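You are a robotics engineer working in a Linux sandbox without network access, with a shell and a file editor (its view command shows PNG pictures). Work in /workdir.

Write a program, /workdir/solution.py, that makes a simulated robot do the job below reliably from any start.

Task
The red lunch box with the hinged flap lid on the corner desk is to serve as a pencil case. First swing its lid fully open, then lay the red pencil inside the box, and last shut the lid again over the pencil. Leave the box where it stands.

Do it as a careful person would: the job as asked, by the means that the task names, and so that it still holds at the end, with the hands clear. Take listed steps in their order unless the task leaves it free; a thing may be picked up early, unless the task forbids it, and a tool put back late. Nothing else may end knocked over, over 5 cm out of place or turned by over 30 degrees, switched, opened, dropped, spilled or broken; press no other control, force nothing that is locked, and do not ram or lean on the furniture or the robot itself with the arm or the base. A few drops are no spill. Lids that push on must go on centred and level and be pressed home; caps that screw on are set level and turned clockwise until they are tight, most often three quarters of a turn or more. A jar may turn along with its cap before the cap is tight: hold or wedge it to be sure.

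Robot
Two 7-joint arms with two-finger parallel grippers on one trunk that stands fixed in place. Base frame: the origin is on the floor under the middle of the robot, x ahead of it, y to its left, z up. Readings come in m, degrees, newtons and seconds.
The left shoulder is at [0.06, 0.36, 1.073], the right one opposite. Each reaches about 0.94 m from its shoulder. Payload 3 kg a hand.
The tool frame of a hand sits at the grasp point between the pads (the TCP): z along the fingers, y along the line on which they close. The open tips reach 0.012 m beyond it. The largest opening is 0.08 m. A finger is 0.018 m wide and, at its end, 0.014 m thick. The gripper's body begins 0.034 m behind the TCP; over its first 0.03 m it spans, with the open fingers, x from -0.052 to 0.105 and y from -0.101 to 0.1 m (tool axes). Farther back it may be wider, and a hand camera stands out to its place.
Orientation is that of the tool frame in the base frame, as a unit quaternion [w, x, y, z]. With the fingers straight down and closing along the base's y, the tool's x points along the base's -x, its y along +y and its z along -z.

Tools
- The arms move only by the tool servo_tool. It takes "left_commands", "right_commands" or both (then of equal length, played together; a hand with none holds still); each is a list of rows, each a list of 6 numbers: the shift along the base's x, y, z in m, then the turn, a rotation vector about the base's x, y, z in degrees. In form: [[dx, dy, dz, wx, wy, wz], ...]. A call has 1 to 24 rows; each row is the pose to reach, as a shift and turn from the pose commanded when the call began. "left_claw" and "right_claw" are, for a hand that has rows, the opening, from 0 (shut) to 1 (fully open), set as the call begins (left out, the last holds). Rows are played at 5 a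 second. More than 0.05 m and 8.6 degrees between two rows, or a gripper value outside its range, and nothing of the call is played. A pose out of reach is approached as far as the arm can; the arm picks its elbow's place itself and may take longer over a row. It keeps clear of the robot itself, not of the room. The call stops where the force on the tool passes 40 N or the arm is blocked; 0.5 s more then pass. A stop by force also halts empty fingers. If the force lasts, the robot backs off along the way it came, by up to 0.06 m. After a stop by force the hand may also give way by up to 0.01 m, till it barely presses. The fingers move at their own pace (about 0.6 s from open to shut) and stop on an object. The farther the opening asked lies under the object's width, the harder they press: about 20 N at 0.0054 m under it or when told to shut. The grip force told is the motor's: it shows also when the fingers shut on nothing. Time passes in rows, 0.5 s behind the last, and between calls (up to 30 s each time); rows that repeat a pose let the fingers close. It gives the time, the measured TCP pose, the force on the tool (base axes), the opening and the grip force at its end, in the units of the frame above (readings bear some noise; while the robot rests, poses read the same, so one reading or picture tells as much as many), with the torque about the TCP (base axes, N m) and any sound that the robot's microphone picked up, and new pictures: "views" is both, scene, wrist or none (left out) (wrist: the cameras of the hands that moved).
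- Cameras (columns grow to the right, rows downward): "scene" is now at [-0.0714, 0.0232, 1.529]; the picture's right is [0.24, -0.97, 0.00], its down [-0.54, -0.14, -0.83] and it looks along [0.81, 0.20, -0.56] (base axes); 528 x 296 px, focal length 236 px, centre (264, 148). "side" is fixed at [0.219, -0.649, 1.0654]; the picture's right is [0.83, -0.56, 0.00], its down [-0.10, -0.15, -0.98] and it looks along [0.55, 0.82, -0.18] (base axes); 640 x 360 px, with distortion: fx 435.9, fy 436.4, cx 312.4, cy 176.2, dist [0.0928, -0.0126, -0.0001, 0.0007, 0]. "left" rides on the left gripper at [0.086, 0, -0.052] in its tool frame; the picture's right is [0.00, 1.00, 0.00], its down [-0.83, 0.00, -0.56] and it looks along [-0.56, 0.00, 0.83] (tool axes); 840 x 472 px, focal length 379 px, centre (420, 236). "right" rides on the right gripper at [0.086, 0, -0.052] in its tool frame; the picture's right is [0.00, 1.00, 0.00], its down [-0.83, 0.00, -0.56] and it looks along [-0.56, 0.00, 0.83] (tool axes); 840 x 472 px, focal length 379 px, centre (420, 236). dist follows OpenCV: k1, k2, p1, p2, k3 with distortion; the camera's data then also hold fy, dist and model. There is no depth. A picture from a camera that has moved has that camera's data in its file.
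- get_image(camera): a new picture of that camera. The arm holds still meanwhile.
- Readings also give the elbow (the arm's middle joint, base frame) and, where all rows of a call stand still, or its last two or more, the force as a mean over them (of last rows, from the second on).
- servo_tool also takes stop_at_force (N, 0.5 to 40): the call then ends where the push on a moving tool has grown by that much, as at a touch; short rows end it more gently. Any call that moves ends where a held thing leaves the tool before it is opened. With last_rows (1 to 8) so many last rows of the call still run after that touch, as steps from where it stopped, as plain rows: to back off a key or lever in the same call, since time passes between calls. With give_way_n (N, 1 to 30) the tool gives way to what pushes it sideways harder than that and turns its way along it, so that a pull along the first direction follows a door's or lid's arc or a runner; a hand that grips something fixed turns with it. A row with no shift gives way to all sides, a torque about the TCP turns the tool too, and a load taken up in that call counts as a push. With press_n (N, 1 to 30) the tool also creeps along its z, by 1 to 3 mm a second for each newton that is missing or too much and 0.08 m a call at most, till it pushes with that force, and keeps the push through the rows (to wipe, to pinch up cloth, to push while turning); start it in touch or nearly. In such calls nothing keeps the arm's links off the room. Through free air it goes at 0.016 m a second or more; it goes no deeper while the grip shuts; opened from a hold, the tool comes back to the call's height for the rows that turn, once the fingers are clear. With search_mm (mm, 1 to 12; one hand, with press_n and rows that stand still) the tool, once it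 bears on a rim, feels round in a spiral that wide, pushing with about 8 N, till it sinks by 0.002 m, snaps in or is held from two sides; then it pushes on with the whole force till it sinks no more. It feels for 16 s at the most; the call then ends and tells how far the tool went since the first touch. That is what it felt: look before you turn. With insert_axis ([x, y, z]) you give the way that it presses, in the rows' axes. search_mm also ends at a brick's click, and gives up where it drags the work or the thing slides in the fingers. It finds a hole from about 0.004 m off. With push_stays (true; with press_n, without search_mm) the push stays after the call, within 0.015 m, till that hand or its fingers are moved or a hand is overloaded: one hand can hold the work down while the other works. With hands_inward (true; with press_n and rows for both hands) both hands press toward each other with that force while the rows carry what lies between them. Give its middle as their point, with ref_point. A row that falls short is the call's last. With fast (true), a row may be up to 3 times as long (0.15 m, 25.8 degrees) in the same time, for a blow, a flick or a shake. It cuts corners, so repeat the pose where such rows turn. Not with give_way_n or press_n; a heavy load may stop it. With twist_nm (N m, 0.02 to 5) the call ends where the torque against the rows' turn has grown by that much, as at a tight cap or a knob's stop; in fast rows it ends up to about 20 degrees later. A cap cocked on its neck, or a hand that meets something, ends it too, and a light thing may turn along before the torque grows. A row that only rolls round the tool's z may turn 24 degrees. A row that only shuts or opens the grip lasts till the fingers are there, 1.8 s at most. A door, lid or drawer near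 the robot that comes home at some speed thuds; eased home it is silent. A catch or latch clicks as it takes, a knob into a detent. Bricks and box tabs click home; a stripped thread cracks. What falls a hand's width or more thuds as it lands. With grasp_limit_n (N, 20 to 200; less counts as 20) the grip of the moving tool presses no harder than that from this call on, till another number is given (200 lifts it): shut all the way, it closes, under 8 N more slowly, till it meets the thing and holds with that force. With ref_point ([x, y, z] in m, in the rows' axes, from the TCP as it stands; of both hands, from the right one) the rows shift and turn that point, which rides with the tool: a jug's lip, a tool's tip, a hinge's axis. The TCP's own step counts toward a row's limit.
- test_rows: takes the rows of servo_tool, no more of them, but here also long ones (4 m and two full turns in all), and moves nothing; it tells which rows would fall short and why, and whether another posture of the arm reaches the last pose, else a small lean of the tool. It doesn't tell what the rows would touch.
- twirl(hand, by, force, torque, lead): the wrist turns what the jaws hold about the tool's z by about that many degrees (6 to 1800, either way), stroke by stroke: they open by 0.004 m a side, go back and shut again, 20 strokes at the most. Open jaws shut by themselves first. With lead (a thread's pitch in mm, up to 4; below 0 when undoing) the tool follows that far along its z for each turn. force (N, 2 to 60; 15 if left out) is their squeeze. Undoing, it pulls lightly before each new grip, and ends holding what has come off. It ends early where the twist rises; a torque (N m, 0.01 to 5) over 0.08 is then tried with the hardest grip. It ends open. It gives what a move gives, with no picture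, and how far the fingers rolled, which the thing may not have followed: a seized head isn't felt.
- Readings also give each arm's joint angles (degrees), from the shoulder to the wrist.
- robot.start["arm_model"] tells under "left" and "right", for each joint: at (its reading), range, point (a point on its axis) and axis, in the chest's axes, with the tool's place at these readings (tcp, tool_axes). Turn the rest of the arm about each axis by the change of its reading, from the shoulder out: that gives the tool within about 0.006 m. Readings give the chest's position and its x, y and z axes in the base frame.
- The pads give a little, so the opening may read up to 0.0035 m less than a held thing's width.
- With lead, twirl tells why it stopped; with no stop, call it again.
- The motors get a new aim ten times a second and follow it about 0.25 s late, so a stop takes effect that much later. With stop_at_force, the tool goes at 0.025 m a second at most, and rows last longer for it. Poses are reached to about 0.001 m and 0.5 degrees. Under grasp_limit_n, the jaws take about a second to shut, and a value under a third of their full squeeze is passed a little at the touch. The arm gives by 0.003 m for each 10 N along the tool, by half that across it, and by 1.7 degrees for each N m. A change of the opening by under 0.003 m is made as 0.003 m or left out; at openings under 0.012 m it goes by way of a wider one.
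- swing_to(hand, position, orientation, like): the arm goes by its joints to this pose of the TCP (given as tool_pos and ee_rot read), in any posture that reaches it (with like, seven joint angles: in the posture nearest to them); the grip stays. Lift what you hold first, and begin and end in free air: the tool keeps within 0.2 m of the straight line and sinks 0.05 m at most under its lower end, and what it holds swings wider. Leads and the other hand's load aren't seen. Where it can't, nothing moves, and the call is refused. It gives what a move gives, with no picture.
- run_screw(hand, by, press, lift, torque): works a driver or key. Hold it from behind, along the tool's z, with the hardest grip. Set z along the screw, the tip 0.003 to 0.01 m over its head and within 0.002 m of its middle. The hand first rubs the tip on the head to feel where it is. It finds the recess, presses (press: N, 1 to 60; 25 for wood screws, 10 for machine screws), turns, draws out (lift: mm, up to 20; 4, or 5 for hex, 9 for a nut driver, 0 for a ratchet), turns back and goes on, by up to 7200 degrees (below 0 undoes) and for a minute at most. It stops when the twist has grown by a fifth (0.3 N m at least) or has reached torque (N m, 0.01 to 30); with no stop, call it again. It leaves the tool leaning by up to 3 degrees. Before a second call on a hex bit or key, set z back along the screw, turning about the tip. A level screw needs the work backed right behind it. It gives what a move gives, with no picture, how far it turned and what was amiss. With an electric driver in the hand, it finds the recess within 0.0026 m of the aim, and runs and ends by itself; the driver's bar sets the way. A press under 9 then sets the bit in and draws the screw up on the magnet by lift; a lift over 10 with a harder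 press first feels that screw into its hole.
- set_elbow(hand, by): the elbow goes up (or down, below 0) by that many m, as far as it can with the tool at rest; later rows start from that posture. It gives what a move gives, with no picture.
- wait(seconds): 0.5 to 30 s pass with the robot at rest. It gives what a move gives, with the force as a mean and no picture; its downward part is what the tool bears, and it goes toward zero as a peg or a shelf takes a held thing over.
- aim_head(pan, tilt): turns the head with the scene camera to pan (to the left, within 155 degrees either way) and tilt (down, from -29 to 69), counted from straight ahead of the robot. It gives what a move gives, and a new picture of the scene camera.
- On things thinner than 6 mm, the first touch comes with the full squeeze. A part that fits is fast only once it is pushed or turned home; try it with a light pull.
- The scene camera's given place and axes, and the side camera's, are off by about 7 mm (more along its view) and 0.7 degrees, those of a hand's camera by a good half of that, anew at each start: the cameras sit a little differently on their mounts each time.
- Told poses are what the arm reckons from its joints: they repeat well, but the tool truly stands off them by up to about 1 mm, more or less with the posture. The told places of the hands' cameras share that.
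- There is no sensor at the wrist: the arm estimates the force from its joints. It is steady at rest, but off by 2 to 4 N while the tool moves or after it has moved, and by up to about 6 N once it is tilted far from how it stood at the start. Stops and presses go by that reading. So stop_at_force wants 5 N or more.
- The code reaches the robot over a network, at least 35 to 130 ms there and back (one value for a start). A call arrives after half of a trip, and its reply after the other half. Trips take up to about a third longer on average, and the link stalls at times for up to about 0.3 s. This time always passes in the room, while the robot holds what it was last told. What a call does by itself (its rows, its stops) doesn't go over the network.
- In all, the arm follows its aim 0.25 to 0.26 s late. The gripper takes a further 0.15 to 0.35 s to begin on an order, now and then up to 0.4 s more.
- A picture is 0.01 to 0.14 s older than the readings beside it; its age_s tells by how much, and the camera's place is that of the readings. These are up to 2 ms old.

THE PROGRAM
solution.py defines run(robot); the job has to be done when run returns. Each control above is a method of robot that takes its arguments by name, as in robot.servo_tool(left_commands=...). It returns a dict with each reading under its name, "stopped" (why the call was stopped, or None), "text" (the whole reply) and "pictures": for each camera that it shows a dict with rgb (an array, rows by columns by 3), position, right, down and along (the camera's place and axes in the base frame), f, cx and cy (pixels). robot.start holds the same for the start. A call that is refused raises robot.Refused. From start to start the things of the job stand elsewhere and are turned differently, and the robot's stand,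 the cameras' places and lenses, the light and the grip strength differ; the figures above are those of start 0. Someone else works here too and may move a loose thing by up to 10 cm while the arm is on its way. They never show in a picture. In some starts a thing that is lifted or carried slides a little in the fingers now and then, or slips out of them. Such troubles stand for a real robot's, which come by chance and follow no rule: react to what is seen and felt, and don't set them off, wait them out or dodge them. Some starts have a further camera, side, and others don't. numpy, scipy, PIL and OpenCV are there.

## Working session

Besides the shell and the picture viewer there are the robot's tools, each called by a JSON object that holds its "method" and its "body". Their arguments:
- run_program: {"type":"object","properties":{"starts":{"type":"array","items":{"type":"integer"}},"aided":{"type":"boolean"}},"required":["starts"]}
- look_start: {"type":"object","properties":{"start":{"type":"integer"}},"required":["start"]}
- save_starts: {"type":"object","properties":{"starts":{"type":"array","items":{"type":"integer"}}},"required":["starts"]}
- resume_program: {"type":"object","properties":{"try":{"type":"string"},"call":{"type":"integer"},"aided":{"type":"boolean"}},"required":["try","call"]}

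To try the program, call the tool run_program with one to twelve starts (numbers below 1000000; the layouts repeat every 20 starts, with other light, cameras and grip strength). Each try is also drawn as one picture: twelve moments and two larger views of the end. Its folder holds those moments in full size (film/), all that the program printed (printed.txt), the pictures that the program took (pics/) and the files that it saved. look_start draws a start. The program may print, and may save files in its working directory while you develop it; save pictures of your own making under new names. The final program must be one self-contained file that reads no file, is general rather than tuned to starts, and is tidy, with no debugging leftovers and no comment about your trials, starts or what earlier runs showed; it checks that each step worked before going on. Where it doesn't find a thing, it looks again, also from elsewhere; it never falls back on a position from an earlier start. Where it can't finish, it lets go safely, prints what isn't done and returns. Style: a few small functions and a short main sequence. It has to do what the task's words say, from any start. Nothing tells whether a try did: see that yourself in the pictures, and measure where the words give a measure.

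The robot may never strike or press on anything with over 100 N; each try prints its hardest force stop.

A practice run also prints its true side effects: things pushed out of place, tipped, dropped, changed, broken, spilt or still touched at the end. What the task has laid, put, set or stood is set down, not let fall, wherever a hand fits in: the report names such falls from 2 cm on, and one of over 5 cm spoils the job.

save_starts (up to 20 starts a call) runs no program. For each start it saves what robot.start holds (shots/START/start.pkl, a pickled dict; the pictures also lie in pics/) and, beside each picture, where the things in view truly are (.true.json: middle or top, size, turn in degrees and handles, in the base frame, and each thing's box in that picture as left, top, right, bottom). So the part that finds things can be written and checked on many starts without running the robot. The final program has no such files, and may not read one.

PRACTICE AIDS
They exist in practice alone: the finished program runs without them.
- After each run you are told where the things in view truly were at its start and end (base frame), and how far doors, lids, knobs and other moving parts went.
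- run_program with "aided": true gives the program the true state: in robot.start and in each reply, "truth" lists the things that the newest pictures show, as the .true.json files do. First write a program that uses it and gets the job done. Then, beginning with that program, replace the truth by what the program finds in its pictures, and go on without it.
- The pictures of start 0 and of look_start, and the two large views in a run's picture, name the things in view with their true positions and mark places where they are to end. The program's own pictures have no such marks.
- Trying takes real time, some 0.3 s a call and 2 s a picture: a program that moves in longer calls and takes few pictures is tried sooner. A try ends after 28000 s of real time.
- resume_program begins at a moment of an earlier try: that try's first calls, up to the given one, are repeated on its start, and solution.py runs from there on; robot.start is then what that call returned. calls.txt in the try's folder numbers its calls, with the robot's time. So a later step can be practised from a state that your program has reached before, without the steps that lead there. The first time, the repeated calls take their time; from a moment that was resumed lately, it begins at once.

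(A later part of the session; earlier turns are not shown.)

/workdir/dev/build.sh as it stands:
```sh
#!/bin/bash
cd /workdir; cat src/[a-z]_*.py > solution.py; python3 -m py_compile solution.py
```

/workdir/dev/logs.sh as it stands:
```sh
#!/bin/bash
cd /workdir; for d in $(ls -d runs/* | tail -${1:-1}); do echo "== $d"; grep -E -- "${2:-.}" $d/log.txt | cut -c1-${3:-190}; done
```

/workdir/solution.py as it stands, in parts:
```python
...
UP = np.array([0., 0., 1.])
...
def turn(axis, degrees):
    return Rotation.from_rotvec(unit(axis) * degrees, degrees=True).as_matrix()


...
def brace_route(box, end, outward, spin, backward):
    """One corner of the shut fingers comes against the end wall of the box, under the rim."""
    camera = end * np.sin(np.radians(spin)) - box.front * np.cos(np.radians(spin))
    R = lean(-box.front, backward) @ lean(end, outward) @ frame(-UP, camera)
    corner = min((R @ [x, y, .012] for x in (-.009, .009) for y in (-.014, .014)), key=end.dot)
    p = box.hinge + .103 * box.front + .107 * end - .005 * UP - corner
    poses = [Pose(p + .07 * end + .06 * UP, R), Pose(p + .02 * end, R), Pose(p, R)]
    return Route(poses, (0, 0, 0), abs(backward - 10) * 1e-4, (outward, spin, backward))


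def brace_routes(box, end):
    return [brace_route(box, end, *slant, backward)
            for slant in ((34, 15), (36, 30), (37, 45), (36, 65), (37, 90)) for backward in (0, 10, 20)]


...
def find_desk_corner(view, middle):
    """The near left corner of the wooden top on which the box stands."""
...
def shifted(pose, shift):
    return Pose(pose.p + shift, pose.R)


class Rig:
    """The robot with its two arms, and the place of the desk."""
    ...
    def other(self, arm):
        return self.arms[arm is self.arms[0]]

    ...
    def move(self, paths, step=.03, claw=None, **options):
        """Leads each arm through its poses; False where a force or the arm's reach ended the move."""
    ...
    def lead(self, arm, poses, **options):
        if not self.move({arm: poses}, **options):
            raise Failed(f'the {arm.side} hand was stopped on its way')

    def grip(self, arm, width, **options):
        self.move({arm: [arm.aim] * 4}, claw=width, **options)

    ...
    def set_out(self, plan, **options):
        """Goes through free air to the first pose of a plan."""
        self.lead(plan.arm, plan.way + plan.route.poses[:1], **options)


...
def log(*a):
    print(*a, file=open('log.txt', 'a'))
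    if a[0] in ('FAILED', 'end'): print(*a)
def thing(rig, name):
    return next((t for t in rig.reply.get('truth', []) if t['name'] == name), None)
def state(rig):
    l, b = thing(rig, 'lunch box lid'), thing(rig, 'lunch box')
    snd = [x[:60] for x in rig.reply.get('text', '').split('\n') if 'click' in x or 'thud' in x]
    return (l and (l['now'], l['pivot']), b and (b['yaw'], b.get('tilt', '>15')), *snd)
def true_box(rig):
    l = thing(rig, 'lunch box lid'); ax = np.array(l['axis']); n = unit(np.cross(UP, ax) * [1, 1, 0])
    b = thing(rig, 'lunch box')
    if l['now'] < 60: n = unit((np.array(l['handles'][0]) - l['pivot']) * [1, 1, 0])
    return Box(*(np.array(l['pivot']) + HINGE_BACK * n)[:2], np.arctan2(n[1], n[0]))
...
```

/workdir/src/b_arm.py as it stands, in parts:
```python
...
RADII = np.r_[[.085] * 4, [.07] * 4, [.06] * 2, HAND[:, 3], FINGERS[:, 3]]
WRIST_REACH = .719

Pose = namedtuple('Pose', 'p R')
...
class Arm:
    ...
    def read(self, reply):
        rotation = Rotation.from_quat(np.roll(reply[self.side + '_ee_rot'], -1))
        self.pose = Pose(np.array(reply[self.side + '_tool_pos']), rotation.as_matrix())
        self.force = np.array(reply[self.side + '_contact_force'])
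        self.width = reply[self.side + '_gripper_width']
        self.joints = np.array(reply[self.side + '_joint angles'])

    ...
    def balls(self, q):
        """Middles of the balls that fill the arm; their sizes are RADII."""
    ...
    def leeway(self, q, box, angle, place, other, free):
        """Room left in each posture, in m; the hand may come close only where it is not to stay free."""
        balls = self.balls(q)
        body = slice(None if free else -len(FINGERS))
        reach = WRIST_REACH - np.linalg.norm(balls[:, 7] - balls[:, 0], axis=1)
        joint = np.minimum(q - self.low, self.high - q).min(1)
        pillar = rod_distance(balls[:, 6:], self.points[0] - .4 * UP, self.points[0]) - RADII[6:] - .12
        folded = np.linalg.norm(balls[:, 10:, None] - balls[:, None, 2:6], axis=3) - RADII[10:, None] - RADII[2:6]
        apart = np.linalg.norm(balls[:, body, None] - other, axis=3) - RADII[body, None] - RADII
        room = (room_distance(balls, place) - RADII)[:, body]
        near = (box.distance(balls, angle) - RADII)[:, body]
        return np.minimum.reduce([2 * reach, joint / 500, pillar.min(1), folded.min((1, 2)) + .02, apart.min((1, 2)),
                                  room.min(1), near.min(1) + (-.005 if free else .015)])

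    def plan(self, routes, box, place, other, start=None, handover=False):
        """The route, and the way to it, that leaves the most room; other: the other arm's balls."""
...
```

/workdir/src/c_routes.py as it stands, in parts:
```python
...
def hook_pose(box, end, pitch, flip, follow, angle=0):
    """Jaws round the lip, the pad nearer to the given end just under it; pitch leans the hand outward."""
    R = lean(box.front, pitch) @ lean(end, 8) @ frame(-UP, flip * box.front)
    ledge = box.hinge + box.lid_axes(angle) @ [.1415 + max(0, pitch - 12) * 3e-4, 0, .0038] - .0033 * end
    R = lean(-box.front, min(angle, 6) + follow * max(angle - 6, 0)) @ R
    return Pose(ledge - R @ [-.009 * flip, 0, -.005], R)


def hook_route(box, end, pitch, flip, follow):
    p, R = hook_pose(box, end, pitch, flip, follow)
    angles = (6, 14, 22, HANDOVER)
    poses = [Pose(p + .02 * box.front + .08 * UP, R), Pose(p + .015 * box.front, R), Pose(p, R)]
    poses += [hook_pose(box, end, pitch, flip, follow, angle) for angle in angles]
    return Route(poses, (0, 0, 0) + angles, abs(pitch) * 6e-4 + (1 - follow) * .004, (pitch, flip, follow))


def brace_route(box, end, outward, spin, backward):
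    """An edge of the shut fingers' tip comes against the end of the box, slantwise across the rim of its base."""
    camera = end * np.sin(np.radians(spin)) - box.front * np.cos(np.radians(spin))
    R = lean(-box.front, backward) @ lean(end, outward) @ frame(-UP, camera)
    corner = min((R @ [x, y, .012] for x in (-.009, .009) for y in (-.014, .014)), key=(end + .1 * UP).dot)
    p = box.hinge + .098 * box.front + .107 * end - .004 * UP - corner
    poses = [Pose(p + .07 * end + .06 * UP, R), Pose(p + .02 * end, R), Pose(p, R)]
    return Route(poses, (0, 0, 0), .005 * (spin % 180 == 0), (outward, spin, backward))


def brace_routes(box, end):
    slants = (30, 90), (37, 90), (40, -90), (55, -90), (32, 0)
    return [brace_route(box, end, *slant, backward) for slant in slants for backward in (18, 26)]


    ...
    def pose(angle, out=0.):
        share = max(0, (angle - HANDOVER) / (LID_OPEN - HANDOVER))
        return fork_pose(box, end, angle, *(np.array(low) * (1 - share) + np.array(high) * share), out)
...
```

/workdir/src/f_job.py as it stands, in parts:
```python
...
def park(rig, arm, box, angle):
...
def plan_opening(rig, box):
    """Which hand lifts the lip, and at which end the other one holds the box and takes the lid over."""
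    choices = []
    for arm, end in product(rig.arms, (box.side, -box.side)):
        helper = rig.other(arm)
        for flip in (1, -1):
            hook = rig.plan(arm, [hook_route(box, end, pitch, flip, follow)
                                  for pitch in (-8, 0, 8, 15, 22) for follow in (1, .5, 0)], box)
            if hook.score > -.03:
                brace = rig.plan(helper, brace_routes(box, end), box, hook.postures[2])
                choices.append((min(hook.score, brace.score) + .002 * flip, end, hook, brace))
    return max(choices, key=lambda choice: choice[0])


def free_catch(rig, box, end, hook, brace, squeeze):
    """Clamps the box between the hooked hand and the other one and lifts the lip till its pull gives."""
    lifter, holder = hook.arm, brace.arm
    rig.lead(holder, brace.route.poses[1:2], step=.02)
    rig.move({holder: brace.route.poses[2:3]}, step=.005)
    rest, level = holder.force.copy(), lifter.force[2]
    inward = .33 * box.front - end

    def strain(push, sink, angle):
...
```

```bash
cd /workdir; python3 - <<'E'
s=open('src/b_arm.py').read()
s=s.replace("apart = np.linalg.norm(balls[:, body, None] - other, axis=3) - RADII[body, None] - RADII","apart = np.linalg.norm(balls[:, body, None] - other, axis=3) - BERTH[body, None] - BERTH")
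s=s.replace("WRIST_REACH = .719","BERTH = RADII + .015 * (np.arange(len(RADII)) < 10)    # the links keep wider of the other arm than the hand does\nWRIST_REACH = .719")
open('src/b_arm.py','w').write(s)
s=open('src/c_routes.py').read()
s=s.replace(".005 * (spin % 180 == 0)",".008 * (spin != 90)")
open('src/c_routes.py','w').write(s)
s=open('src/f_job.py').read()
a=s.index("    choices = []"); b=s.index("def free_catch")
s=s[:a]+'''    choices = []
    for arm, end, flip, pitches in product(rig.arms, (box.side, -box.side), (1, -1), ((-8, 0, 5), (12, 17, 22))):
        if end[0] < .75 and end[1] * np.sign(arm.points[0, 1]) < .55:
            routes = [hook_route(box, end, pitch, flip, follow) for pitch in pitches for follow in (1, .5, 0)]
            hook = rig.plan(arm, routes, box)
            if hook.score > -.03:
                brace = rig.plan(rig.other(arm), brace_routes(box, end), box, hook.postures[2])
                choices.append((min(hook.score + .01, brace.score) + .002 * flip, end, hook, brace))
    return max(choices, key=lambda choice: choice[0])


'''+s[b:]
open('src/f_job.py','w').write(s)
E
cat > dev/e37.py <<'E'
def run(robot):
    rig = Rig(robot); box = true_box(rig)
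    rig.corner = find_desk_corner(robot.start['pictures']['scene'], box.middle)
    for arm in rig.arms: park(rig, arm, box, 0)
    score, end, hook, brace = plan_opening(rig, box)
    lifter, holder = hook.arm, brace.arm
    log(round(score, 3), hook.route.note, brace.route.note, round(np.degrees(box.pose[2]) + 90) % 360, 'endsign', round(end @ box.side))
    rig.set_out(hook, claw=.08)
    rig.lead(lifter, hook.route.poses[1:2], step=.02); rig.lead(lifter, hook.route.poses[2:3], step=.004)
    rig.grip(lifter, .05, grasp_limit_n=200)
    rig.set_out(brace, claw=0)
    inward = .3 * box.front - end; B = np.array([box.front, end, UP])
    base = brace.route.poses[2]
    corner = min((np.array([x, y, .012]) for x in (-.009, .009) for y in (-.014, .014)), key=lambda v: (end + .1 * UP) @ base.R @ v)
    for psi, H in PSI:
        R = turn(np.cross(box.front, end), psi) @ base.R; top = Pose(base.p + base.R @ corner - R @ corner, R)
        rig.move({holder: [shifted(top, .02 * end)], lifter: [hook.route.poses[2]]}); rig.move({holder: [shifted(top, .003 * end)]}, step=.005)
        rest = holder.force.copy(); level = lifter.force[2]
        def strain(push, z, angle=0):
            rig.move({lifter: [shifted(hook_pose(box, end, *hook.route.note, angle), -.4 * push * inward)], holder: [shifted(top, .6 * push * inward - .004 * end + z * UP)]}, step=.002)
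            f = B @ (holder.force - rest); c = B @ (holder.pose.p + holder.pose.R @ corner - box.hinge) * 1000
            return f, f'{f[0]:.0f},{f[1]:.0f},{f[2]:.0f}@{c[2]:.1f}'
        push = .006; f, s = strain(push, 0); out = [s]; sink = 0
        for k in range(3):
            push += np.clip((H - f[1]) / 1200, -.003, .005); sink += np.clip((.7 * H - f[2]) / 2500, 0, .003); f, s = strain(push, -sink); out.append(s)
        log('psi', psi, *out, lifter.width, state(rig)[1]); out = []
        for angle in (1.5, 3, 4, 5, 6, 7, 8):
            sink += np.clip((H - f[2]) / 3000, 0, .001); push += np.clip((H - f[1]) / 1500, -.002, .002)
            f, s = strain(push, -sink, angle); out.append(f'{s} L{level - lifter.force[2]:.0f} t{state(rig)[1][1]} |')
            if thing(rig, 'lunch box lid')['now'] > 2 or lifter.width < .052: break
        log('   ', *out, lifter.width, 'OPEN' if thing(rig, 'lunch box lid')['now'] > 2 else 'shut')
        if thing(rig, 'lunch box lid')['now'] > 2 or lifter.width < .052: break
        strain(.004, -.002)
    strain(0, 0); rig.grip(lifter, .08)
PSI = ((0, 20), (3, 23))
E
bash dev/build.sh; cat dev/e37.py >> solution.py
```

```text
(no output)
```

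{"method": "run_program", "body": {"starts": [6,11,15,4,9,13,14,18], "aided": true}}

```text
start 6: the program ran to its end; ended at 36 s after 16 calls; force stops 0; side effects: none; picture: runs/047_start6/film.png
truly, at the start (base frame, m): lunch box lid middle [0.635, -0.111, 0.797], turned to -0.0 degrees (shut 0.0, open 105.0); pencil middle [0.602, 0.185, 0.734], turned 76.0 degrees; circuit sketch middle [0.607, 0.114, 0.73], its own corners [[0.499, 0.132, 0.73], [0.581, 0.008, 0.73], [0.714, 0.096, 0.73], [0.633, 0.22, 0.73]], 100% lying open; mug cover middle [0.865, 0.129, 0.834], turned 0.0 degrees; memory card box middle [0.719, 0.281, 0.741], turned 20.0 degrees; coaster middle [0.719, 0.281, 0.732], turned 0.0 degrees; mug middle [0.847, 0.132, 0.773], turned 170.0 degrees; test wire middle [0.834, 0.134, 0.731]; lunch box middle [0.638, -0.112, 0.752], turned -104.0 degrees; timing sketch middle [0.662, -0.118, 0.73], its own corners [[0.641, -0.271, 0.73], [0.791, -0.202, 0.73], [0.682, 0.034, 0.73], [0.533, -0.035, 0.731]], 100% lying open
truly, at the end (base frame, m): lunch box lid middle [0.646, -0.103, 0.797], turned to -0.0 degrees (shut 0.0, open 105.0); pencil middle [0.602, 0.185, 0.734], turned 76.0 degrees; lunch box middle [0.648, -0.103, 0.752], turned -104.0 degrees; timing sketch middle [0.662, -0.117, 0.73], its own corners [[0.641, -0.269, 0.73], [0.791, -0.202, 0.73], [0.684, 0.035, 0.73], [0.534, -0.032, 0.731]], 100% lying open; circuit sketch middle [0.607, 0.114, 0.73], its own corners [[0.499, 0.132, 0.73], [0.581, 0.008, 0.73], [0.714, 0.096, 0.73], [0.633, 0.22, 0.73]], 100% lying open; pen middle [0.871, -0.25, 0.734], turned 0.0 degrees; test wire middle [0.834, 0.134, 0.731]; fleece wrap middle [0.77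, -0.511, 0.79], its own corners [[1.067, -0.591, 0.765], [0.585, -0.237, 0.658], [0.691, -0.498, 0.42], [0.968, -0.633, 0.594]], 17% lying open; mug middle [0.847, 0.132, 0.773], turned 170.0 degrees; mug cover middle [0.865, 0.129, 0.834], turned 0.0 degrees; memory card box middle [0.719, 0.281, 0.741], turned 20.0 degrees; coaster middle [0.719, 0.281, 0.732], turned 0.0 degrees
truly, parts that move: lunch box lid turns from 0 (shut) to 105 (open) degrees: -0 at the start, -0 to -0 on the way, -0 at the end

start 11: the program ran to its end; ended at 60 s after 31 calls; force stops 0; side effects: none; picture: runs/047_start11/film.png
truly, at the start (base frame, m): lunch box lid middle [0.677, -0.123, 0.797], turned to -0.0 degrees (shut 0.0, open 105.0); pencil middle [0.76, 0.134, 0.734], turned 123.0 degrees; circuit sketch middle [0.657, 0.114, 0.73], its own corners [[0.549, 0.132, 0.73], [0.631, 0.008, 0.73], [0.764, 0.096, 0.73], [0.683, 0.22, 0.73]], 100% lying open; fleece wrap middle [0.82, -0.511, 0.79], its own corners [[1.117, -0.591, 0.765], [0.635, -0.237, 0.658], [0.739, -0.497, 0.42], [1.018, -0.633, 0.594]], 17% lying open; memory card box middle [0.769, 0.281, 0.741], turned 20.0 degrees; lunch box middle [0.677, -0.12, 0.752], turned 6.0 degrees; coaster middle [0.769, 0.281, 0.732], turned 0.0 degrees
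truly, at the end (base frame, m): lunch box lid middle [0.684, -0.109, 0.797], turned to -0.0 degrees (shut 0.0, open 105.0); pencil middle [0.76, 0.134, 0.734], turned 123.0 degrees; timing sketch middle [0.713, -0.117, 0.73], its own corners [[0.691, -0.269, 0.73], [0.841, -0.202, 0.73], [0.734, 0.035, 0.73], [0.584, -0.033, 0.731]], 100% lying open; lunch box middle [0.684, -0.107, 0.752], turned -4.0 degrees; pen middle [0.921, -0.25, 0.734], turned 0.0 degrees; circuit sketch middle [0.657, 0.114, 0.73], its own corners [[0.549, 0.132, 0.73], [0.631, 0.008, 0.73], [0.764, 0.096, 0.73], [0.683, 0.22, 0.73]], 100% lying open; fleece wrap middle [0.82, -0.511, 0.79], its own corners [[1.117, -0.591, 0.765], [0.635, -0.237, 0.658], [0.739, -0.497, 0.42], [1.018, -0.633, 0.594]], 17% lying open; test wire middle [0.884, 0.134, 0.731]; mug middle [0.897, 0.132, 0.773], turned 170.0 degrees; mug cover middle [0.915, 0.129, 0.834], turned 0.0 degrees; office chair seat middle [0.965, -0.426, 0.556], turned to -0.0 degrees (shut 0.0, open 360.0)
truly, parts that move: lunch box lid turns from 0 (shut) to 105 (open) degrees: -0 at the start, -0 to -0 on the way, -0 at the end; office chair seat turns from 0 (shut) to 360 (open) degrees: -0 at the start, -0 to -0 on the way, -0 at the end

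start 15: the program ran to its end; ended at 59 s after 31 calls; force stops 0; side effects: lunch box is still touched; picture: runs/047_start15/film.png
truly, at the start (base frame, m): lunch box lid middle [0.709, -0.141, 0.797], turned to -0.0 degrees (shut 0.0, open 105.0); pencil middle [0.654, 0.193, 0.734], turned -94.0 degrees; circuit sketch middle [0.657, 0.114, 0.73], its own corners [[0.549, 0.132, 0.73], [0.631, 0.008, 0.73], [0.764, 0.096, 0.73], [0.683, 0.22, 0.73]], 100% lying open
truly, at the end (base frame, m): lunch box lid middle [0.697, -0.157, 0.797], turned to -0.0 degrees (shut 0.0, open 105.0); pencil middle [0.654, 0.193, 0.734], turned -94.0 degrees; timing sketch middle [0.709, -0.119, 0.73], its own corners [[0.691, -0.272, 0.73], [0.84, -0.2, 0.73], [0.726, 0.034, 0.73], [0.578, -0.038, 0.731]], 100% lying open; lunch box middle [0.695, -0.159, 0.752], turned 126.0 degrees; circuit sketch middle [0.657, 0.114, 0.73], its own corners [[0.549, 0.132, 0.73], [0.631, 0.008, 0.73], [0.764, 0.096, 0.73], [0.683, 0.22, 0.73]], 100% lying open; pen middle [0.921, -0.25, 0.734], turned 0.0 degrees; test wire middle [0.884, 0.134, 0.731]; mug middle [0.897, 0.132, 0.773], turned 170.0 degrees; mug cover middle [0.915, 0.129, 0.834], turned 0.0 degrees; memory card box middle [0.769, 0.281, 0.741], turned 20.0 degrees; coaster middle [0.769, 0.281, 0.732], turned 0.0 degrees; fleece wrap middle [0.82, -0.511, 0.79], its own corners [[1.117, -0.591, 0.765], [0.635, -0.237, 0.658], [0.739, -0.497, 0.42], [1.018, -0.633, 0.594]], 17% lying open; office chair seat middle [0.965, -0.426, 0.556], turned to -0.0 degrees (shut 0.0, open 360.0)
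truly, parts that move: lunch box lid turns from 0 (shut) to 105 (open) degrees: -0 at the start, -0 to 0.1 on the way, -0 at the end; office chair seat turns from 0 (shut) to 360 (open) degrees: -0 at the start, -0 to -0 on the way, -0 at the end

start 4: the program ran to its end; ended at 44 s after 21 calls; force stops 0; side effects: none; picture: runs/047_start4/film.png
truly, at the start (base frame, m): lunch box lid middle [0.786, -0.193, 0.797], turned to -0.0 degrees (shut 0.0, open 105.0); pencil middle [0.761, 0.075, 0.734], turned 92.0 degrees; circuit sketch middle [0.707, 0.064, 0.73], its own corners [[0.599, 0.082, 0.73], [0.681, -0.042, 0.73], [0.814, 0.046, 0.73], [0.733, 0.17, 0.731]], 100% lying open; memory card box middle [0.819, 0.231, 0.741], turned 20.0 degrees
truly, at the end (base frame, m): lunch box lid middle [0.792, -0.198, 0.797], turned to -0.0 degrees (shut 0.0, open 105.0); pencil middle [0.761, 0.075, 0.734], turned 92.0 degrees; timing sketch middle [0.763, -0.169, 0.73], its own corners [[0.741, -0.321, 0.73], [0.891, -0.254, 0.73], [0.785, -0.017, 0.73], [0.635, -0.084, 0.731]], 100% lying open; lunch box middle [0.794, -0.198, 0.752], turned -80.0 degrees; circuit sketch middle [0.707, 0.064, 0.73], its own corners [[0.599, 0.082, 0.73], [0.681, -0.042, 0.73], [0.814, 0.046, 0.73], [0.733, 0.17, 0.731]], 100% lying open; pen middle [0.971, -0.3, 0.734], turned 0.0 degrees; test wire middle [0.934, 0.084, 0.731]; mug middle [0.947, 0.082, 0.773], turned 170.0 degrees; mug cover middle [0.965, 0.079, 0.834], turned 0.0 degrees; memory card box middle [0.819, 0.231, 0.741], turned 20.0 degrees; coaster middle [0.819, 0.231, 0.732], turned 0.0 degrees; fleece wrap middle [0.87, -0.561, 0.79], its own corners [[1.167, -0.641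, 0.765], [0.685, -0.287, 0.658], [0.789, -0.547, 0.42], [1.068, -0.683, 0.594]], 17% lying open
truly, parts that move: lunch box lid turns from 0 (shut) to 105 (open) degrees: -0 at the start, -0 to 0.1 on the way, -0 at the end

start 9: the program ran to its end; ended at 57 s after 30 calls; force stops 0; side effects: fleece is still touched; picture: runs/047_start9/film.png
truly, at the start (base frame, m): lunch box lid middle [0.697, -0.043, 0.797], turned to -0.0 degrees (shut 0.0, open 105.0); pencil middle [0.679, 0.222, 0.734], turned 59.0 degrees; circuit sketch middle [0.657, 0.214, 0.73], its own corners [[0.549, 0.232, 0.73], [0.631, 0.108, 0.73], [0.764, 0.196, 0.73], [0.683, 0.32, 0.731]], 100% lying open; memory card box middle [0.769, 0.381, 0.741], turned 20.0 degrees; coaster middle [0.769, 0.381, 0.732], turned 0.0 degrees
truly, at the end (base frame, m): lunch box lid middle [0.713, -0.047, 0.797], turned to -0.0 degrees (shut 0.0, open 105.0); pencil middle [0.679, 0.222, 0.734], turned 59.0 degrees; timing sketch middle [0.714, -0.02, 0.73], its own corners [[0.693, -0.172, 0.73], [0.843, -0.104, 0.73], [0.736, 0.133, 0.73], [0.586, 0.065, 0.731]], 100% lying open; lunch box middle [0.715, -0.049, 0.752], turned -127.0 degrees; circuit sketch middle [0.657, 0.214, 0.73], its own corners [[0.549, 0.232, 0.73], [0.631, 0.108, 0.73], [0.764, 0.196, 0.73], [0.683, 0.32, 0.731]], 100% lying open; pen middle [0.921, -0.15, 0.734], turned 0.0 degrees; test wire middle [0.884, 0.234, 0.731]; mug middle [0.897, 0.232, 0.773], turned 170.0 degrees; mug cover middle [0.915, 0.229, 0.834], turned 0.0 degrees; fleece wrap middle [0.815, -0.408, 0.786], its own corners [[1.114, -0.49, 0.773], [0.635, -0.137, 0.658], [0.742, -0.396, 0.412], [1.01, -0.525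, 0.595]], 17% lying open; memory card box middle [0.769, 0.381, 0.741], turned 20.0 degrees; coaster middle [0.769, 0.381, 0.732], turned 0.0 degrees
truly, parts that move: lunch box lid turns from 0 (shut) to 105 (open) degrees: -0 at the start, -0 to -0 on the way, -0 at the end

start 13: the program ran to its end; ended at 37 s after 16 calls; force stops 0; side effects: none; picture: runs/047_start13/film.png
truly, at the start (base frame, m): lunch box lid middle [0.771, -0.162, 0.797], turned to -0.0 degrees (shut 0.0, open 105.0); pencil middle [0.767, 0.085, 0.734], turned -50.0 degrees; circuit sketch middle [0.707, 0.064, 0.73], its own corners [[0.599, 0.082, 0.73], [0.681, -0.042, 0.73], [0.814, 0.046, 0.73], [0.733, 0.17, 0.731]], 100% lying open; memory card box middle [0.819, 0.231, 0.741], turned 20.0 degrees
truly, at the end (base frame, m): lunch box lid middle [0.784, -0.156, 0.797], turned to -0.0 degrees (shut 0.0, open 105.0); pencil middle [0.767, 0.085, 0.734], turned -50.0 degrees; timing sketch middle [0.763, -0.168, 0.73], its own corners [[0.743, -0.321, 0.73], [0.893, -0.251, 0.73], [0.783, -0.015, 0.73], [0.633, -0.085, 0.731]], 100% lying open; lunch box middle [0.785, -0.154, 0.752], turned -8.0 degrees; pen middle [0.971, -0.3, 0.734], turned 0.0 degrees; circuit sketch middle [0.707, 0.064, 0.73], its own corners [[0.599, 0.082, 0.73], [0.681, -0.042, 0.73], [0.814, 0.046, 0.73], [0.733, 0.17, 0.731]], 100% lying open; fleece wrap middle [0.87, -0.561, 0.79], its own corners [[1.167, -0.641, 0.765], [0.685, -0.287, 0.658], [0.789, -0.547, 0.42], [1.068, -0.683, 0.594]], 17% lying open; test wire middle [0.934, 0.084, 0.731]; mug middle [0.947, 0.082, 0.773], turned 170.0 degrees; mug cover middle [0.965, 0.079, 0.834], turned 0.0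 degrees; office chair seat middle [1.015, -0.476, 0.556], turned to -0.0 degrees (shut 0.0, open 360.0); memory card box middle [0.819, 0.231, 0.741], turned 20.0 degrees; coaster middle [0.819, 0.231, 0.732], turned 0.0 degrees
truly, parts that move: lunch box lid turns from 0 (shut) to 105 (open) degrees: -0 at the start, -0 to -0 on the way, -0 at the end; office chair seat turns from 0 (shut) to 360 (open) degrees: -0 at the start, -0 to -0 on the way, -0 at the end

start 14: the program ran to its end; ended at 43 s after 17 calls; force stops 0; side effects: none; picture: runs/047_start14/film.png
truly, at the start (base frame, m): lunch box lid middle [0.716, -0.044, 0.797], turned to -0.0 degrees (shut 0.0, open 105.0); pencil middle [0.709, 0.283, 0.734], turned -49.0 degrees; circuit sketch middle [0.707, 0.214, 0.73], its own corners [[0.599, 0.232, 0.73], [0.681, 0.108, 0.73], [0.814, 0.196, 0.73], [0.733, 0.32, 0.73]], 100% lying open
truly, at the end (base frame, m): lunch box lid middle [0.725, -0.058, 0.797], turned to -0.0 degrees (shut 0.0, open 105.0); pencil middle [0.709, 0.283, 0.734], turned -49.0 degrees; timing sketch middle [0.762, -0.02, 0.73], its own corners [[0.742, -0.172, 0.73], [0.891, -0.104, 0.73], [0.783, 0.133, 0.73], [0.633, 0.064, 0.731]], 100% lying open; lunch box middle [0.723, -0.06, 0.752], turned 148.0 degrees; circuit sketch middle [0.707, 0.214, 0.73], its own corners [[0.599, 0.232, 0.73], [0.681, 0.108, 0.73], [0.814, 0.196, 0.73], [0.733, 0.32, 0.73]], 100% lying open; pen middle [0.971, -0.15, 0.734], turned 0.0 degrees; test wire middle [0.934, 0.234, 0.731]; mug middle [0.947, 0.232, 0.773], turned 170.0 degrees; mug cover middle [0.965, 0.229, 0.834], turned 0.0 degrees; memory card box middle [0.819, 0.381, 0.741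], turned 20.0 degrees; coaster middle [0.819, 0.381, 0.732], turned 0.0 degrees; fleece wrap middle [0.87, -0.411, 0.79], its own corners [[1.167, -0.491, 0.765], [0.685, -0.137, 0.658], [0.789, -0.397, 0.42], [1.068, -0.533, 0.594]], 17% lying open
truly, parts that move: lunch box lid turns from 0 (shut) to 105 (open) degrees: -0 at the start, -0 to -0 on the way, -0 at the end

start 18: the program ran to its end; ended at 41 s after 18 calls; force stops 0; side effects: none; picture: runs/047_start18/film.png
truly, at the start (base frame, m): lunch box lid middle [0.754, -0.211, 0.797], turned to -0.0 degrees (shut 0.0, open 105.0); pencil middle [0.746, 0.133, 0.734], turned -172.0 degrees; lunch box middle [0.753, -0.213, 0.752], turned 153.0 degrees; circuit sketch middle [0.707, 0.064, 0.73], its own corners [[0.599, 0.082, 0.73], [0.681, -0.042, 0.73], [0.814, 0.046, 0.73], [0.733, 0.17, 0.731]], 100% lying open; timing sketch middle [0.762, -0.168, 0.73], its own corners [[0.741, -0.321, 0.73], [0.891, -0.252, 0.73], [0.782, -0.016, 0.73], [0.633, -0.084, 0.731]], 100% lying open; memory card box middle [0.819, 0.231, 0.741], turned 20.0 degrees; coaster middle [0.819, 0.231, 0.732], turned 0.0 degrees
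truly, at the end (base frame, m): lunch box lid middle [0.755, -0.217, 0.801], turned to 2.6 degrees (shut 0.0, open 105.0); pencil middle [0.746, 0.133, 0.734], turned -172.0 degrees; timing sketch middle [0.761, -0.17, 0.73], its own corners [[0.74, -0.322, 0.73], [0.89, -0.254, 0.73], [0.782, -0.017, 0.73], [0.632, -0.086, 0.731]], 100% lying open; lunch box middle [0.755, -0.218, 0.752], turned 154.0 degrees; circuit sketch middle [0.707, 0.064, 0.73], its own corners [[0.599, 0.082, 0.73], [0.681, -0.042, 0.73], [0.814, 0.046, 0.73], [0.733, 0.17, 0.731]], 100% lying open; pen middle [0.971, -0.3, 0.734], turned 0.0 degrees; test wire middle [0.934, 0.084, 0.731]; mug middle [0.947, 0.082, 0.773], turned 170.0 degrees; mug cover middle [0.965, 0.079, 0.834], turned 0.0 degrees; memory card box middle [0.819, 0.231, 0.741], turned 20.0 degrees; coaster middle [0.819, 0.231, 0.732], turned 0.0 degrees; fleece wrap middle [0.87, -0.561, 0.79], its own corners [[1.167, -0.641, 0.765], [0.685, -0.287, 0.658], [0.789, -0.547, 0.42], [1.068, -0.683, 0.594]], 17% lying open
truly, parts that move: lunch box lid turns from 0 (shut) to 105 (open) degrees: -0 at the start, -0 to 5.5 on the way, 2.6 at the end; office chair seat turns from 0 (shut) to 360 (open) degrees: -0 at the start, -0 to -0 on the way, -0 at the end
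```

```bash
cd /workdir; bash dev/logs.sh 8 '^[^p]|^psi' 260 | sed 's/; the commanded.*//; s/(the readings.*//'
```

```text
== runs/047_start11
0.013 (22, -1, 1) (32, 0, 26) 6 endsign -1
psi 0 -3,11,1@-4.7 -5,16,6@-4.9 -7,19,9@-5.8 -5,19,11@-6.5 0.0547 (2.0, 2)
    -5,20,11@-7.6 L2 t4 | -3,19,9@-9.6 L-2 t6 | -3,19,9@-11.0 L-1 t7 | -3,18,8@-12.5 L-2 t8 | -5,14,4@-15.7 L-1 t8 | -5,16,5@-15.9 L1 t9 | -6,17,7@-16.3 L2 t10 | 0.0537 shut
psi 3 0,-1,0@-3.8 -1,-1,2@-7.8 -1,-1,3@-9.5 1,0,3@-12.5 0.0502 (-4.0, 0)
    1,1,3@-13.5 L2 t0 | 0.0502 shut
== runs/047_start13
0.015 (22, -1, 1) (32, 0, 26) 350 endsign -1
psi 0 -1,2,-1@-3.6 -0,1,0@-6.5 0,1,-1@-10.2 -1,1,-1@-13.0 0.0499 (-8.0, 0)
    0,1,1@-13.8 L-0 t0 | 0.0499 shut
== runs/047_start14
0.017 (22, 1, 1) (32, 0, 26) 150 endsign 1
psi 0 1,-0,-1@-3.9 1,1,-0@-7.4 1,-1,1@-9.9 0,-1,-0@-12.9 0.0501 (148.0, 0)
    1,-0,-1@-14.2 L1 t0 | 0.0501 shut
== runs/047_start15
0.02 (0, 1, 1) (37, 90, 26) 109 endsign 1
psi 0 -1,10,-1@-5.2 -3,13,2@-7.9 -5,17,3@-10.6 -6,19,5@-12.8 0.058 (111.0, 0)
    -7,21,9@-11.4 L3 t1 | -7,21,12@-10.9 L9 t2 | -7,20,14@-10.7 L12 t2 | -7,20,13@-11.2 L12 t3 | -6,20,13@-12.1 L12 t4 | -5,20,13@-12.8 L12 t5 | -3,17,12@-14.8 L9 t6 | 0.0581 shut
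   !! stopped in row 13 (right hand): the held thing left the tool
psi 3 -3,10,3@-2.9 -6,16,8@-3.2 -7,22,12@-3.9 -7,24,14@-4.3 0.0516 (114.0, 1)
    -0,-2,-0@-11.6 L0 t0 | 0.049 shut
== runs/047_start18
-0.006 (12, -1, 1) (37, 90, 18) 153 endsign 1
psi 0 -0,9,-0@-6.6 -2,17,3@-8.6 -1,19,4@-10.4 -2,19,6@-12.7 0.0588 (154.0, 1)
    -0,20,8@-12.1 L7 t2 | 0,20,10@-10.9 L9 t2 | -3,19,7@-15.2 L2 t0 | 0.0585 OPEN
== runs/047_start4
0.01 (0, 1, 1) (30, 90, 18) 283 endsign -1
psi 0 -0,9,-1@-4.9 0,12,2@-6.7 1,15,3@-9.2 -0,18,4@-11.2 0.0597 (-81.0, 0)
   !! stopped in row 2 (right hand): the held thing left the tool
    -0,19,5@-11.2 L4 t1 | 0,20,8@-10.4 L7 t1 | 1,21,10@-10.0 L9 t2 | -0,19,12@-10.1 L8 t3 | 0,19,12@-10.4 L10 t4 | 0,3,0@-16.7 L1 t5 | 0.0505 shut
== runs/047_start6
0.02 (22, 1, 1) (30, 90, 26) 255 endsign 1
psi 0 1,-0,0@-4.1 0,0,1@-6.0 -2,4,3@-8.2 -3,6,4@-10.6 0.0499 (-104.0, 0)
    -5,9,8@-10.4 L8 t0 | 0.0499 shut
== runs/047_start9
0.021 (0, 1, 1) (37, 90, 18) 226 endsign 1
psi 0 1,6,-1@-4.5 -0,10,2@-6.4 -2,15,7@-8.2 -1,20,10@-9.8 0.0598 (-130.0, 0)
    -5,20,10@-10.2 L-0 t2 | -2,21,12@-10.9 L-1 t4 | -3,19,11@-11.6 L-1 t5 | -4,18,10@-12.9 L-2 t6 | -3,19,10@-13.9 L-2 t8 | -3,19,9@-15.4 L-2 t9 | -4,17,8@-16.9 L-5 t10 | 0.0536 shut
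   !! stopped in row 7 (left hand): the held thing left the tool
psi 3 -0,-0,0@-4.0 -1,-1,2@-7.1 -1,-1,2@-9.9 -1,0,1@-13.1 0.05 (-127.0, 0)
    -1,2,2@-13.6 L1 t0 | 0.05 shut
```

```bash
cd /workdir; python3 - <<'E'
s=open('src/c_routes.py').read()
s=s.replace("slants = (30, 90), (37, 90), (40, -90), (55, -90), (32, 0)","slants = (34, 15), (36, 30), (37, 45), (36, 65)").replace("for backward in (18, 26)]","for backward in (0, 10, 20)]")
s=s.replace(".008 * (spin != 90)","abs(backward - 10) * 1e-4").replace(".098 * box.front + .107 * end - .004 * UP",".112 * box.front + .107 * end - .004 * UP")
open('src/c_routes.py','w').write(s)
s=open('src/f_job.py').read()
s=s.replace("((-8, 0, 5), (12, 17, 22))","((-8, 0, 8),)")
open('src/f_job.py','w').write(s)
E
cat > dev/e38.py <<'E'
def run(robot):
    rig = Rig(robot); box = true_box(rig)
    rig.corner = find_desk_corner(robot.start['pictures']['scene'], box.middle)
    for arm in rig.arms: park(rig, arm, box, 0)
    score, end, hook, brace = plan_opening(rig, box)
    lifter, holder = hook.arm, brace.arm
    log(round(score, 3), hook.route.note, brace.route.note, round(np.degrees(box.pose[2]) + 90) % 360, 'endsign', round(end @ box.side))
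    rig.set_out(hook, claw=.08)
    rig.lead(lifter, hook.route.poses[1:2], step=.02); rig.lead(lifter, hook.route.poses[2:3], step=.004)
    rig.grip(lifter, .05, grasp_limit_n=200); log('grip', lifter.width, rig.reply[lifter.side + '_finger_force'], state(rig))
    rig.set_out(brace, claw=0)
    inward = .35 * box.front - end; B = np.array([box.front, end, UP])
    base = brace.route.poses[2]
    corner = min((np.array([x, y, .012]) for x in (-.009, .009) for y in (-.014, .014)), key=lambda v: (end + .1 * UP) @ base.R @ v)
    for du, H in PSI:
        top = shifted(base, du * box.front)
        rig.move({holder: [shifted(top, .02 * end)], lifter: [hook.route.poses[2]]}); rig.move({holder: [shifted(top, .003 * end)]}, step=.005)
        rest = holder.force.copy(); level = lifter.force[2]
        def strain(push, z, angle=0):
            rig.move({lifter: [shifted(hook_pose(box, end, *hook.route.note, angle), -.4 * push * inward)], holder: [shifted(top, .6 * push * inward - .004 * end + z * UP)]}, step=.002)
            f = B @ (holder.force - rest); c = B @ (holder.pose.p + holder.pose.R @ corner - box.hinge) * 1000
            return f, f'{f[0]:.0f},{f[1]:.0f},{f[2]:.0f}@{c[0]:.0f},{c[2]:.1f}'
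        push = .008; f, s = strain(push, 0); out = [s]; sink = 0
        for k in range(2):
            push += np.clip((H - f[1]) / 1200, -.003, .008); f, s = strain(push, 0); out.append(s)
        for k in range(3):
            push += np.clip((H - f[1]) / 1500, -.002, .002); sink += np.clip((.85 * H - f[2]) / 2000, 0, .004); f, s = strain(push, -sink); out.append(s)
        log('du', du, *out, lifter.width, state(rig)[1]); out = []
        for angle in (1.5, 3, 4, 5, 6):
            sink += np.clip((H - f[2]) / 3000, 0, .0005); push += np.clip((H - f[1]) / 1500, -.002, .002)
            f, s = strain(push, -sink, angle); out.append(f'{s} L{level - lifter.force[2]:.0f} t{state(rig)[1][1]} |')
            if thing(rig, 'lunch box lid')['now'] > 2 or lifter.width < .052: break
        log('   ', *out, lifter.width, 'OPEN' if thing(rig, 'lunch box lid')['now'] > 2 else 'shut')
        if thing(rig, 'lunch box lid')['now'] > 2 or lifter.width < .052: break
        strain(.004, -.002)
    strain(0, 0); rig.grip(lifter, .08)
PSI = ((0, 21), (.005, 22))
E
bash dev/build.sh; cat dev/e38.py >> solution.py
```

```text
(no output)
```

{"method": "run_program", "body": {"starts": [6,11,15,4,13], "aided": true}}

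```text
start 6: the program ran to its end; ended at 60 s after 33 calls; force stops 0; side effects: none; picture: runs/048_start6/film.png
truly, at the start (base frame, m): lunch box lid middle [0.635, -0.111, 0.797], turned to -0.0 degrees (shut 0.0, open 105.0); pencil middle [0.602, 0.185, 0.734], turned 76.0 degrees; circuit sketch middle [0.607, 0.114, 0.73], its own corners [[0.499, 0.132, 0.73], [0.581, 0.008, 0.73], [0.714, 0.096, 0.73], [0.633, 0.22, 0.73]], 100% lying open; mug cover middle [0.865, 0.129, 0.834], turned 0.0 degrees; memory card box middle [0.719, 0.281, 0.741], turned 20.0 degrees; coaster middle [0.719, 0.281, 0.732], turned 0.0 degrees; mug middle [0.847, 0.132, 0.773], turned 170.0 degrees; test wire middle [0.834, 0.134, 0.731]; lunch box middle [0.638, -0.112, 0.752], turned -104.0 degrees; timing sketch middle [0.662, -0.118, 0.73], its own corners [[0.641, -0.271, 0.73], [0.791, -0.202, 0.73], [0.682, 0.034, 0.73], [0.533, -0.035, 0.731]], 100% lying open
truly, at the end (base frame, m): lunch box lid middle [0.65, -0.115, 0.797], turned to -0.0 degrees (shut 0.0, open 105.0); pencil middle [0.602, 0.185, 0.734], turned 76.0 degrees; lunch box top [0.652, -0.115, 0.734], turned -93.0 degrees; lunch box middle [0.652, -0.115, 0.752], turned -93.0 degrees; timing sketch middle [0.663, -0.12, 0.73], its own corners [[0.646, -0.273, 0.73], [0.794, -0.2, 0.73], [0.679, 0.033, 0.73], [0.531, -0.04, 0.731]], 100% lying open; circuit sketch middle [0.607, 0.114, 0.73], its own corners [[0.499, 0.132, 0.73], [0.581, 0.008, 0.73], [0.714, 0.096, 0.73], [0.633, 0.22, 0.73]], 100% lying open; pen middle [0.871, -0.25, 0.734], turned 0.0 degrees; fleece wrap middle [0.763, -0.508, 0.786], its own corners [[1.063, -0.59, 0.773], [0.585, -0.237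, 0.658], [0.703, -0.495, 0.41], [0.959, -0.626, 0.597]], 17% lying open; test wire middle [0.834, 0.134, 0.731]; mug middle [0.847, 0.132, 0.773], turned 170.0 degrees; mug cover middle [0.865, 0.129, 0.834], turned 0.0 degrees; memory card box middle [0.719, 0.281, 0.741], turned 20.0 degrees; coaster middle [0.719, 0.281, 0.732], turned 0.0 degrees
truly, parts that move: lunch box lid turns from 0 (shut) to 105 (open) degrees: -0 at the start, -0 to 0.1 on the way, -0 at the end; office chair seat turns from 0 (shut) to 360 (open) degrees: -0 at the start, -0 to -0 on the way, -0 at the end

start 11: the program ran to its end; ended at 67 s after 38 calls; force stops 0; side effects: none; picture: runs/048_start11/film.png
truly, at the start (base frame, m): lunch box lid middle [0.677, -0.123, 0.797], turned to -0.0 degrees (shut 0.0, open 105.0); pencil middle [0.76, 0.134, 0.734], turned 123.0 degrees; circuit sketch middle [0.657, 0.114, 0.73], its own corners [[0.549, 0.132, 0.73], [0.631, 0.008, 0.73], [0.764, 0.096, 0.73], [0.683, 0.22, 0.73]], 100% lying open; fleece wrap middle [0.82, -0.511, 0.79], its own corners [[1.117, -0.591, 0.765], [0.635, -0.237, 0.658], [0.739, -0.497, 0.42], [1.018, -0.633, 0.594]], 17% lying open; memory card box middle [0.769, 0.281, 0.741], turned 20.0 degrees; lunch box middle [0.677, -0.12, 0.752], turned 6.0 degrees; coaster middle [0.769, 0.281, 0.732], turned 0.0 degrees
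truly, at the end (base frame, m): lunch box lid middle [0.679, -0.12, 0.797], turned to -0.0 degrees (shut 0.0, open 105.0); pencil middle [0.76, 0.134, 0.734], turned 123.0 degrees; lunch box middle [0.679, -0.117, 0.752], turned 5.0 degrees; timing sketch middle [0.708, -0.116, 0.73], its own corners [[0.686, -0.268, 0.73], [0.837, -0.201, 0.73], [0.731, 0.037, 0.73], [0.58, -0.031, 0.731]], 100% lying open; pen middle [0.921, -0.25, 0.734], turned 0.0 degrees; circuit sketch middle [0.657, 0.114, 0.73], its own corners [[0.549, 0.132, 0.73], [0.631, 0.008, 0.73], [0.764, 0.096, 0.73], [0.683, 0.22, 0.73]], 100% lying open; fleece wrap middle [0.82, -0.511, 0.79], its own corners [[1.117, -0.591, 0.765], [0.635, -0.237, 0.658], [0.739, -0.497, 0.42], [1.018, -0.633, 0.594]], 17% lying open; test wire middle [0.884, 0.134, 0.731]; mug middle [0.897, 0.132, 0.773], turned 170.0 degrees; mug cover middle [0.915, 0.129, 0.834], turned 0.0 degrees; office chair seat middle [0.965, -0.426, 0.556], turned to -0.0 degrees (shut 0.0, open 360.0)
truly, parts that move: lunch box lid turns from 0 (shut) to 105 (open) degrees: -0 at the start, -0 to 0.1 on the way, -0 at the end; office chair seat turns from 0 (shut) to 360 (open) degrees: -0 at the start, -0 to -0 on the way, -0 at the end

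start 15: the program ran to its end; ended at 61 s after 33 calls; force stops 0; side effects: none; picture: runs/048_start15/film.png
truly, at the start (base frame, m): lunch box lid middle [0.709, -0.141, 0.797], turned to -0.0 degrees (shut 0.0, open 105.0); pencil middle [0.654, 0.193, 0.734], turned -94.0 degrees; circuit sketch middle [0.657, 0.114, 0.73], its own corners [[0.549, 0.132, 0.73], [0.631, 0.008, 0.73], [0.764, 0.096, 0.73], [0.683, 0.22, 0.73]], 100% lying open
truly, at the end (base frame, m): lunch box lid middle [0.696, -0.148, 0.797], turned to -0.0 degrees (shut 0.0, open 105.0); pencil middle [0.654, 0.193, 0.734], turned -94.0 degrees; timing sketch middle [0.709, -0.12, 0.73], its own corners [[0.693, -0.273, 0.73], [0.841, -0.2, 0.73], [0.725, 0.033, 0.73], [0.578, -0.041, 0.731]], 100% lying open; lunch box middle [0.694, -0.149, 0.752], turned 120.0 degrees; circuit sketch middle [0.657, 0.114, 0.73], its own corners [[0.549, 0.132, 0.73], [0.631, 0.008, 0.73], [0.764, 0.096, 0.73], [0.683, 0.22, 0.73]], 100% lying open; pen middle [0.921, -0.25, 0.734], turned 0.0 degrees; test wire middle [0.884, 0.134, 0.731]; mug middle [0.897, 0.132, 0.773], turned 170.0 degrees; mug cover middle [0.915, 0.129, 0.834], turned 0.0 degrees; memory card box middle [0.769, 0.281, 0.741], turned 20.0 degrees; coaster middle [0.769, 0.281, 0.732], turned 0.0 degrees; fleece wrap middle [0.82, -0.511, 0.79], its own corners [[1.117, -0.591, 0.765], [0.635, -0.237, 0.658], [0.739, -0.497, 0.42], [1.018, -0.633, 0.594]], 17% lying open; office chair seat middle [0.965, -0.426, 0.556], turned to -0.0 degrees (shut 0.0, open 360.0)
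truly, parts that move: lunch box lid turns from 0 (shut) to 105 (open) degrees: -0 at the start, -0 to -0 on the way, -0 at the end; office chair seat turns from 0 (shut) to 360 (open) degrees: -0 at the start, -0 to -0 on the way, -0 at the end

start 4: the program ran to its end; ended at 40 s after 18 calls; force stops 1, the hardest at 40 N; side effects: lunch box is still touched; picture: runs/048_start4/film.png
truly, at the start (base frame, m): lunch box lid middle [0.786, -0.193, 0.797], turned to -0.0 degrees (shut 0.0, open 105.0); pencil middle [0.761, 0.075, 0.734], turned 92.0 degrees; circuit sketch middle [0.707, 0.064, 0.73], its own corners [[0.599, 0.082, 0.73], [0.681, -0.042, 0.73], [0.814, 0.046, 0.73], [0.733, 0.17, 0.731]], 100% lying open; memory card box middle [0.819, 0.231, 0.741], turned 20.0 degrees
truly, at the end (base frame, m): lunch box lid middle [0.8, -0.19, 0.797], turned to -0.0 degrees (shut 0.0, open 105.0); pencil middle [0.761, 0.075, 0.734], turned 92.0 degrees; timing sketch middle [0.764, -0.168, 0.73], its own corners [[0.74, -0.32, 0.73], [0.891, -0.254, 0.73], [0.787, -0.016, 0.73], [0.636, -0.082, 0.731]], 100% lying open; lunch box middle [0.803, -0.19, 0.752], turned -90.0 degrees; circuit sketch middle [0.707, 0.064, 0.73], its own corners [[0.599, 0.082, 0.73], [0.681, -0.042, 0.73], [0.814, 0.046, 0.73], [0.733, 0.17, 0.731]], 100% lying open; test wire middle [0.934, 0.084, 0.731]; pen middle [0.971, -0.3, 0.734], turned 0.0 degrees; mug middle [0.947, 0.082, 0.773], turned 170.0 degrees; mug cover middle [0.965, 0.079, 0.834], turned 0.0 degrees; memory card box middle [0.819, 0.231, 0.741], turned 20.0 degrees; coaster middle [0.819, 0.231, 0.732], turned 0.0 degrees; fleece wrap middle [0.87, -0.561, 0.79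], its own corners [[1.167, -0.641, 0.765], [0.685, -0.287, 0.658], [0.789, -0.547, 0.42], [1.068, -0.683, 0.594]], 17% lying open
truly, parts that move: lunch box lid turns from 0 (shut) to 105 (open) degrees: -0 at the start, -0 to -0 on the way, -0 at the end

start 13: the program ran to its end; ended at 42 s after 21 calls; force stops 0; side effects: none; picture: runs/048_start13/film.png
truly, at the start (base frame, m): lunch box lid middle [0.771, -0.162, 0.797], turned to -0.0 degrees (shut 0.0, open 105.0); pencil middle [0.767, 0.085, 0.734], turned -50.0 degrees; circuit sketch middle [0.707, 0.064, 0.73], its own corners [[0.599, 0.082, 0.73], [0.681, -0.042, 0.73], [0.814, 0.046, 0.73], [0.733, 0.17, 0.731]], 100% lying open; memory card box middle [0.819, 0.231, 0.741], turned 20.0 degrees
truly, at the end (base frame, m): lunch box lid middle [0.776, -0.153, 0.797], turned to -0.0 degrees (shut 0.0, open 105.0); pencil middle [0.767, 0.085, 0.734], turned -50.0 degrees; timing sketch middle [0.761, -0.168, 0.73], its own corners [[0.74, -0.32, 0.73], [0.89, -0.252, 0.73], [0.783, -0.015, 0.73], [0.632, -0.083, 0.731]], 100% lying open; lunch box middle [0.777, -0.151, 0.752], turned -19.0 degrees; pen middle [0.971, -0.3, 0.734], turned 0.0 degrees; circuit sketch middle [0.707, 0.064, 0.73], its own corners [[0.599, 0.082, 0.73], [0.681, -0.042, 0.73], [0.814, 0.046, 0.73], [0.733, 0.17, 0.731]], 100% lying open; fleece wrap middle [0.87, -0.561, 0.79], its own corners [[1.167, -0.641, 0.765], [0.685, -0.287, 0.658], [0.789, -0.547, 0.42], [1.068, -0.683, 0.594]], 17% lying open; test wire middle [0.934, 0.084, 0.731]; mug middle [0.947, 0.082, 0.773], turned 170.0 degrees; mug cover middle [0.965, 0.079, 0.834], turned 0.0 degrees; office chair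 seat middle [1.015, -0.476, 0.556], turned to -0.0 degrees (shut 0.0, open 360.0); memory card box middle [0.819, 0.231, 0.741], turned 20.0 degrees; coaster middle [0.819, 0.231, 0.732], turned 0.0 degrees
truly, parts that move: lunch box lid turns from 0 (shut) to 105 (open) degrees: -0 at the start, -0 to 0.1 on the way, -0 at the end; office chair seat turns from 0 (shut) to 360 (open) degrees: -0 at the start, -0 to -0 on the way, -0 at the end
```

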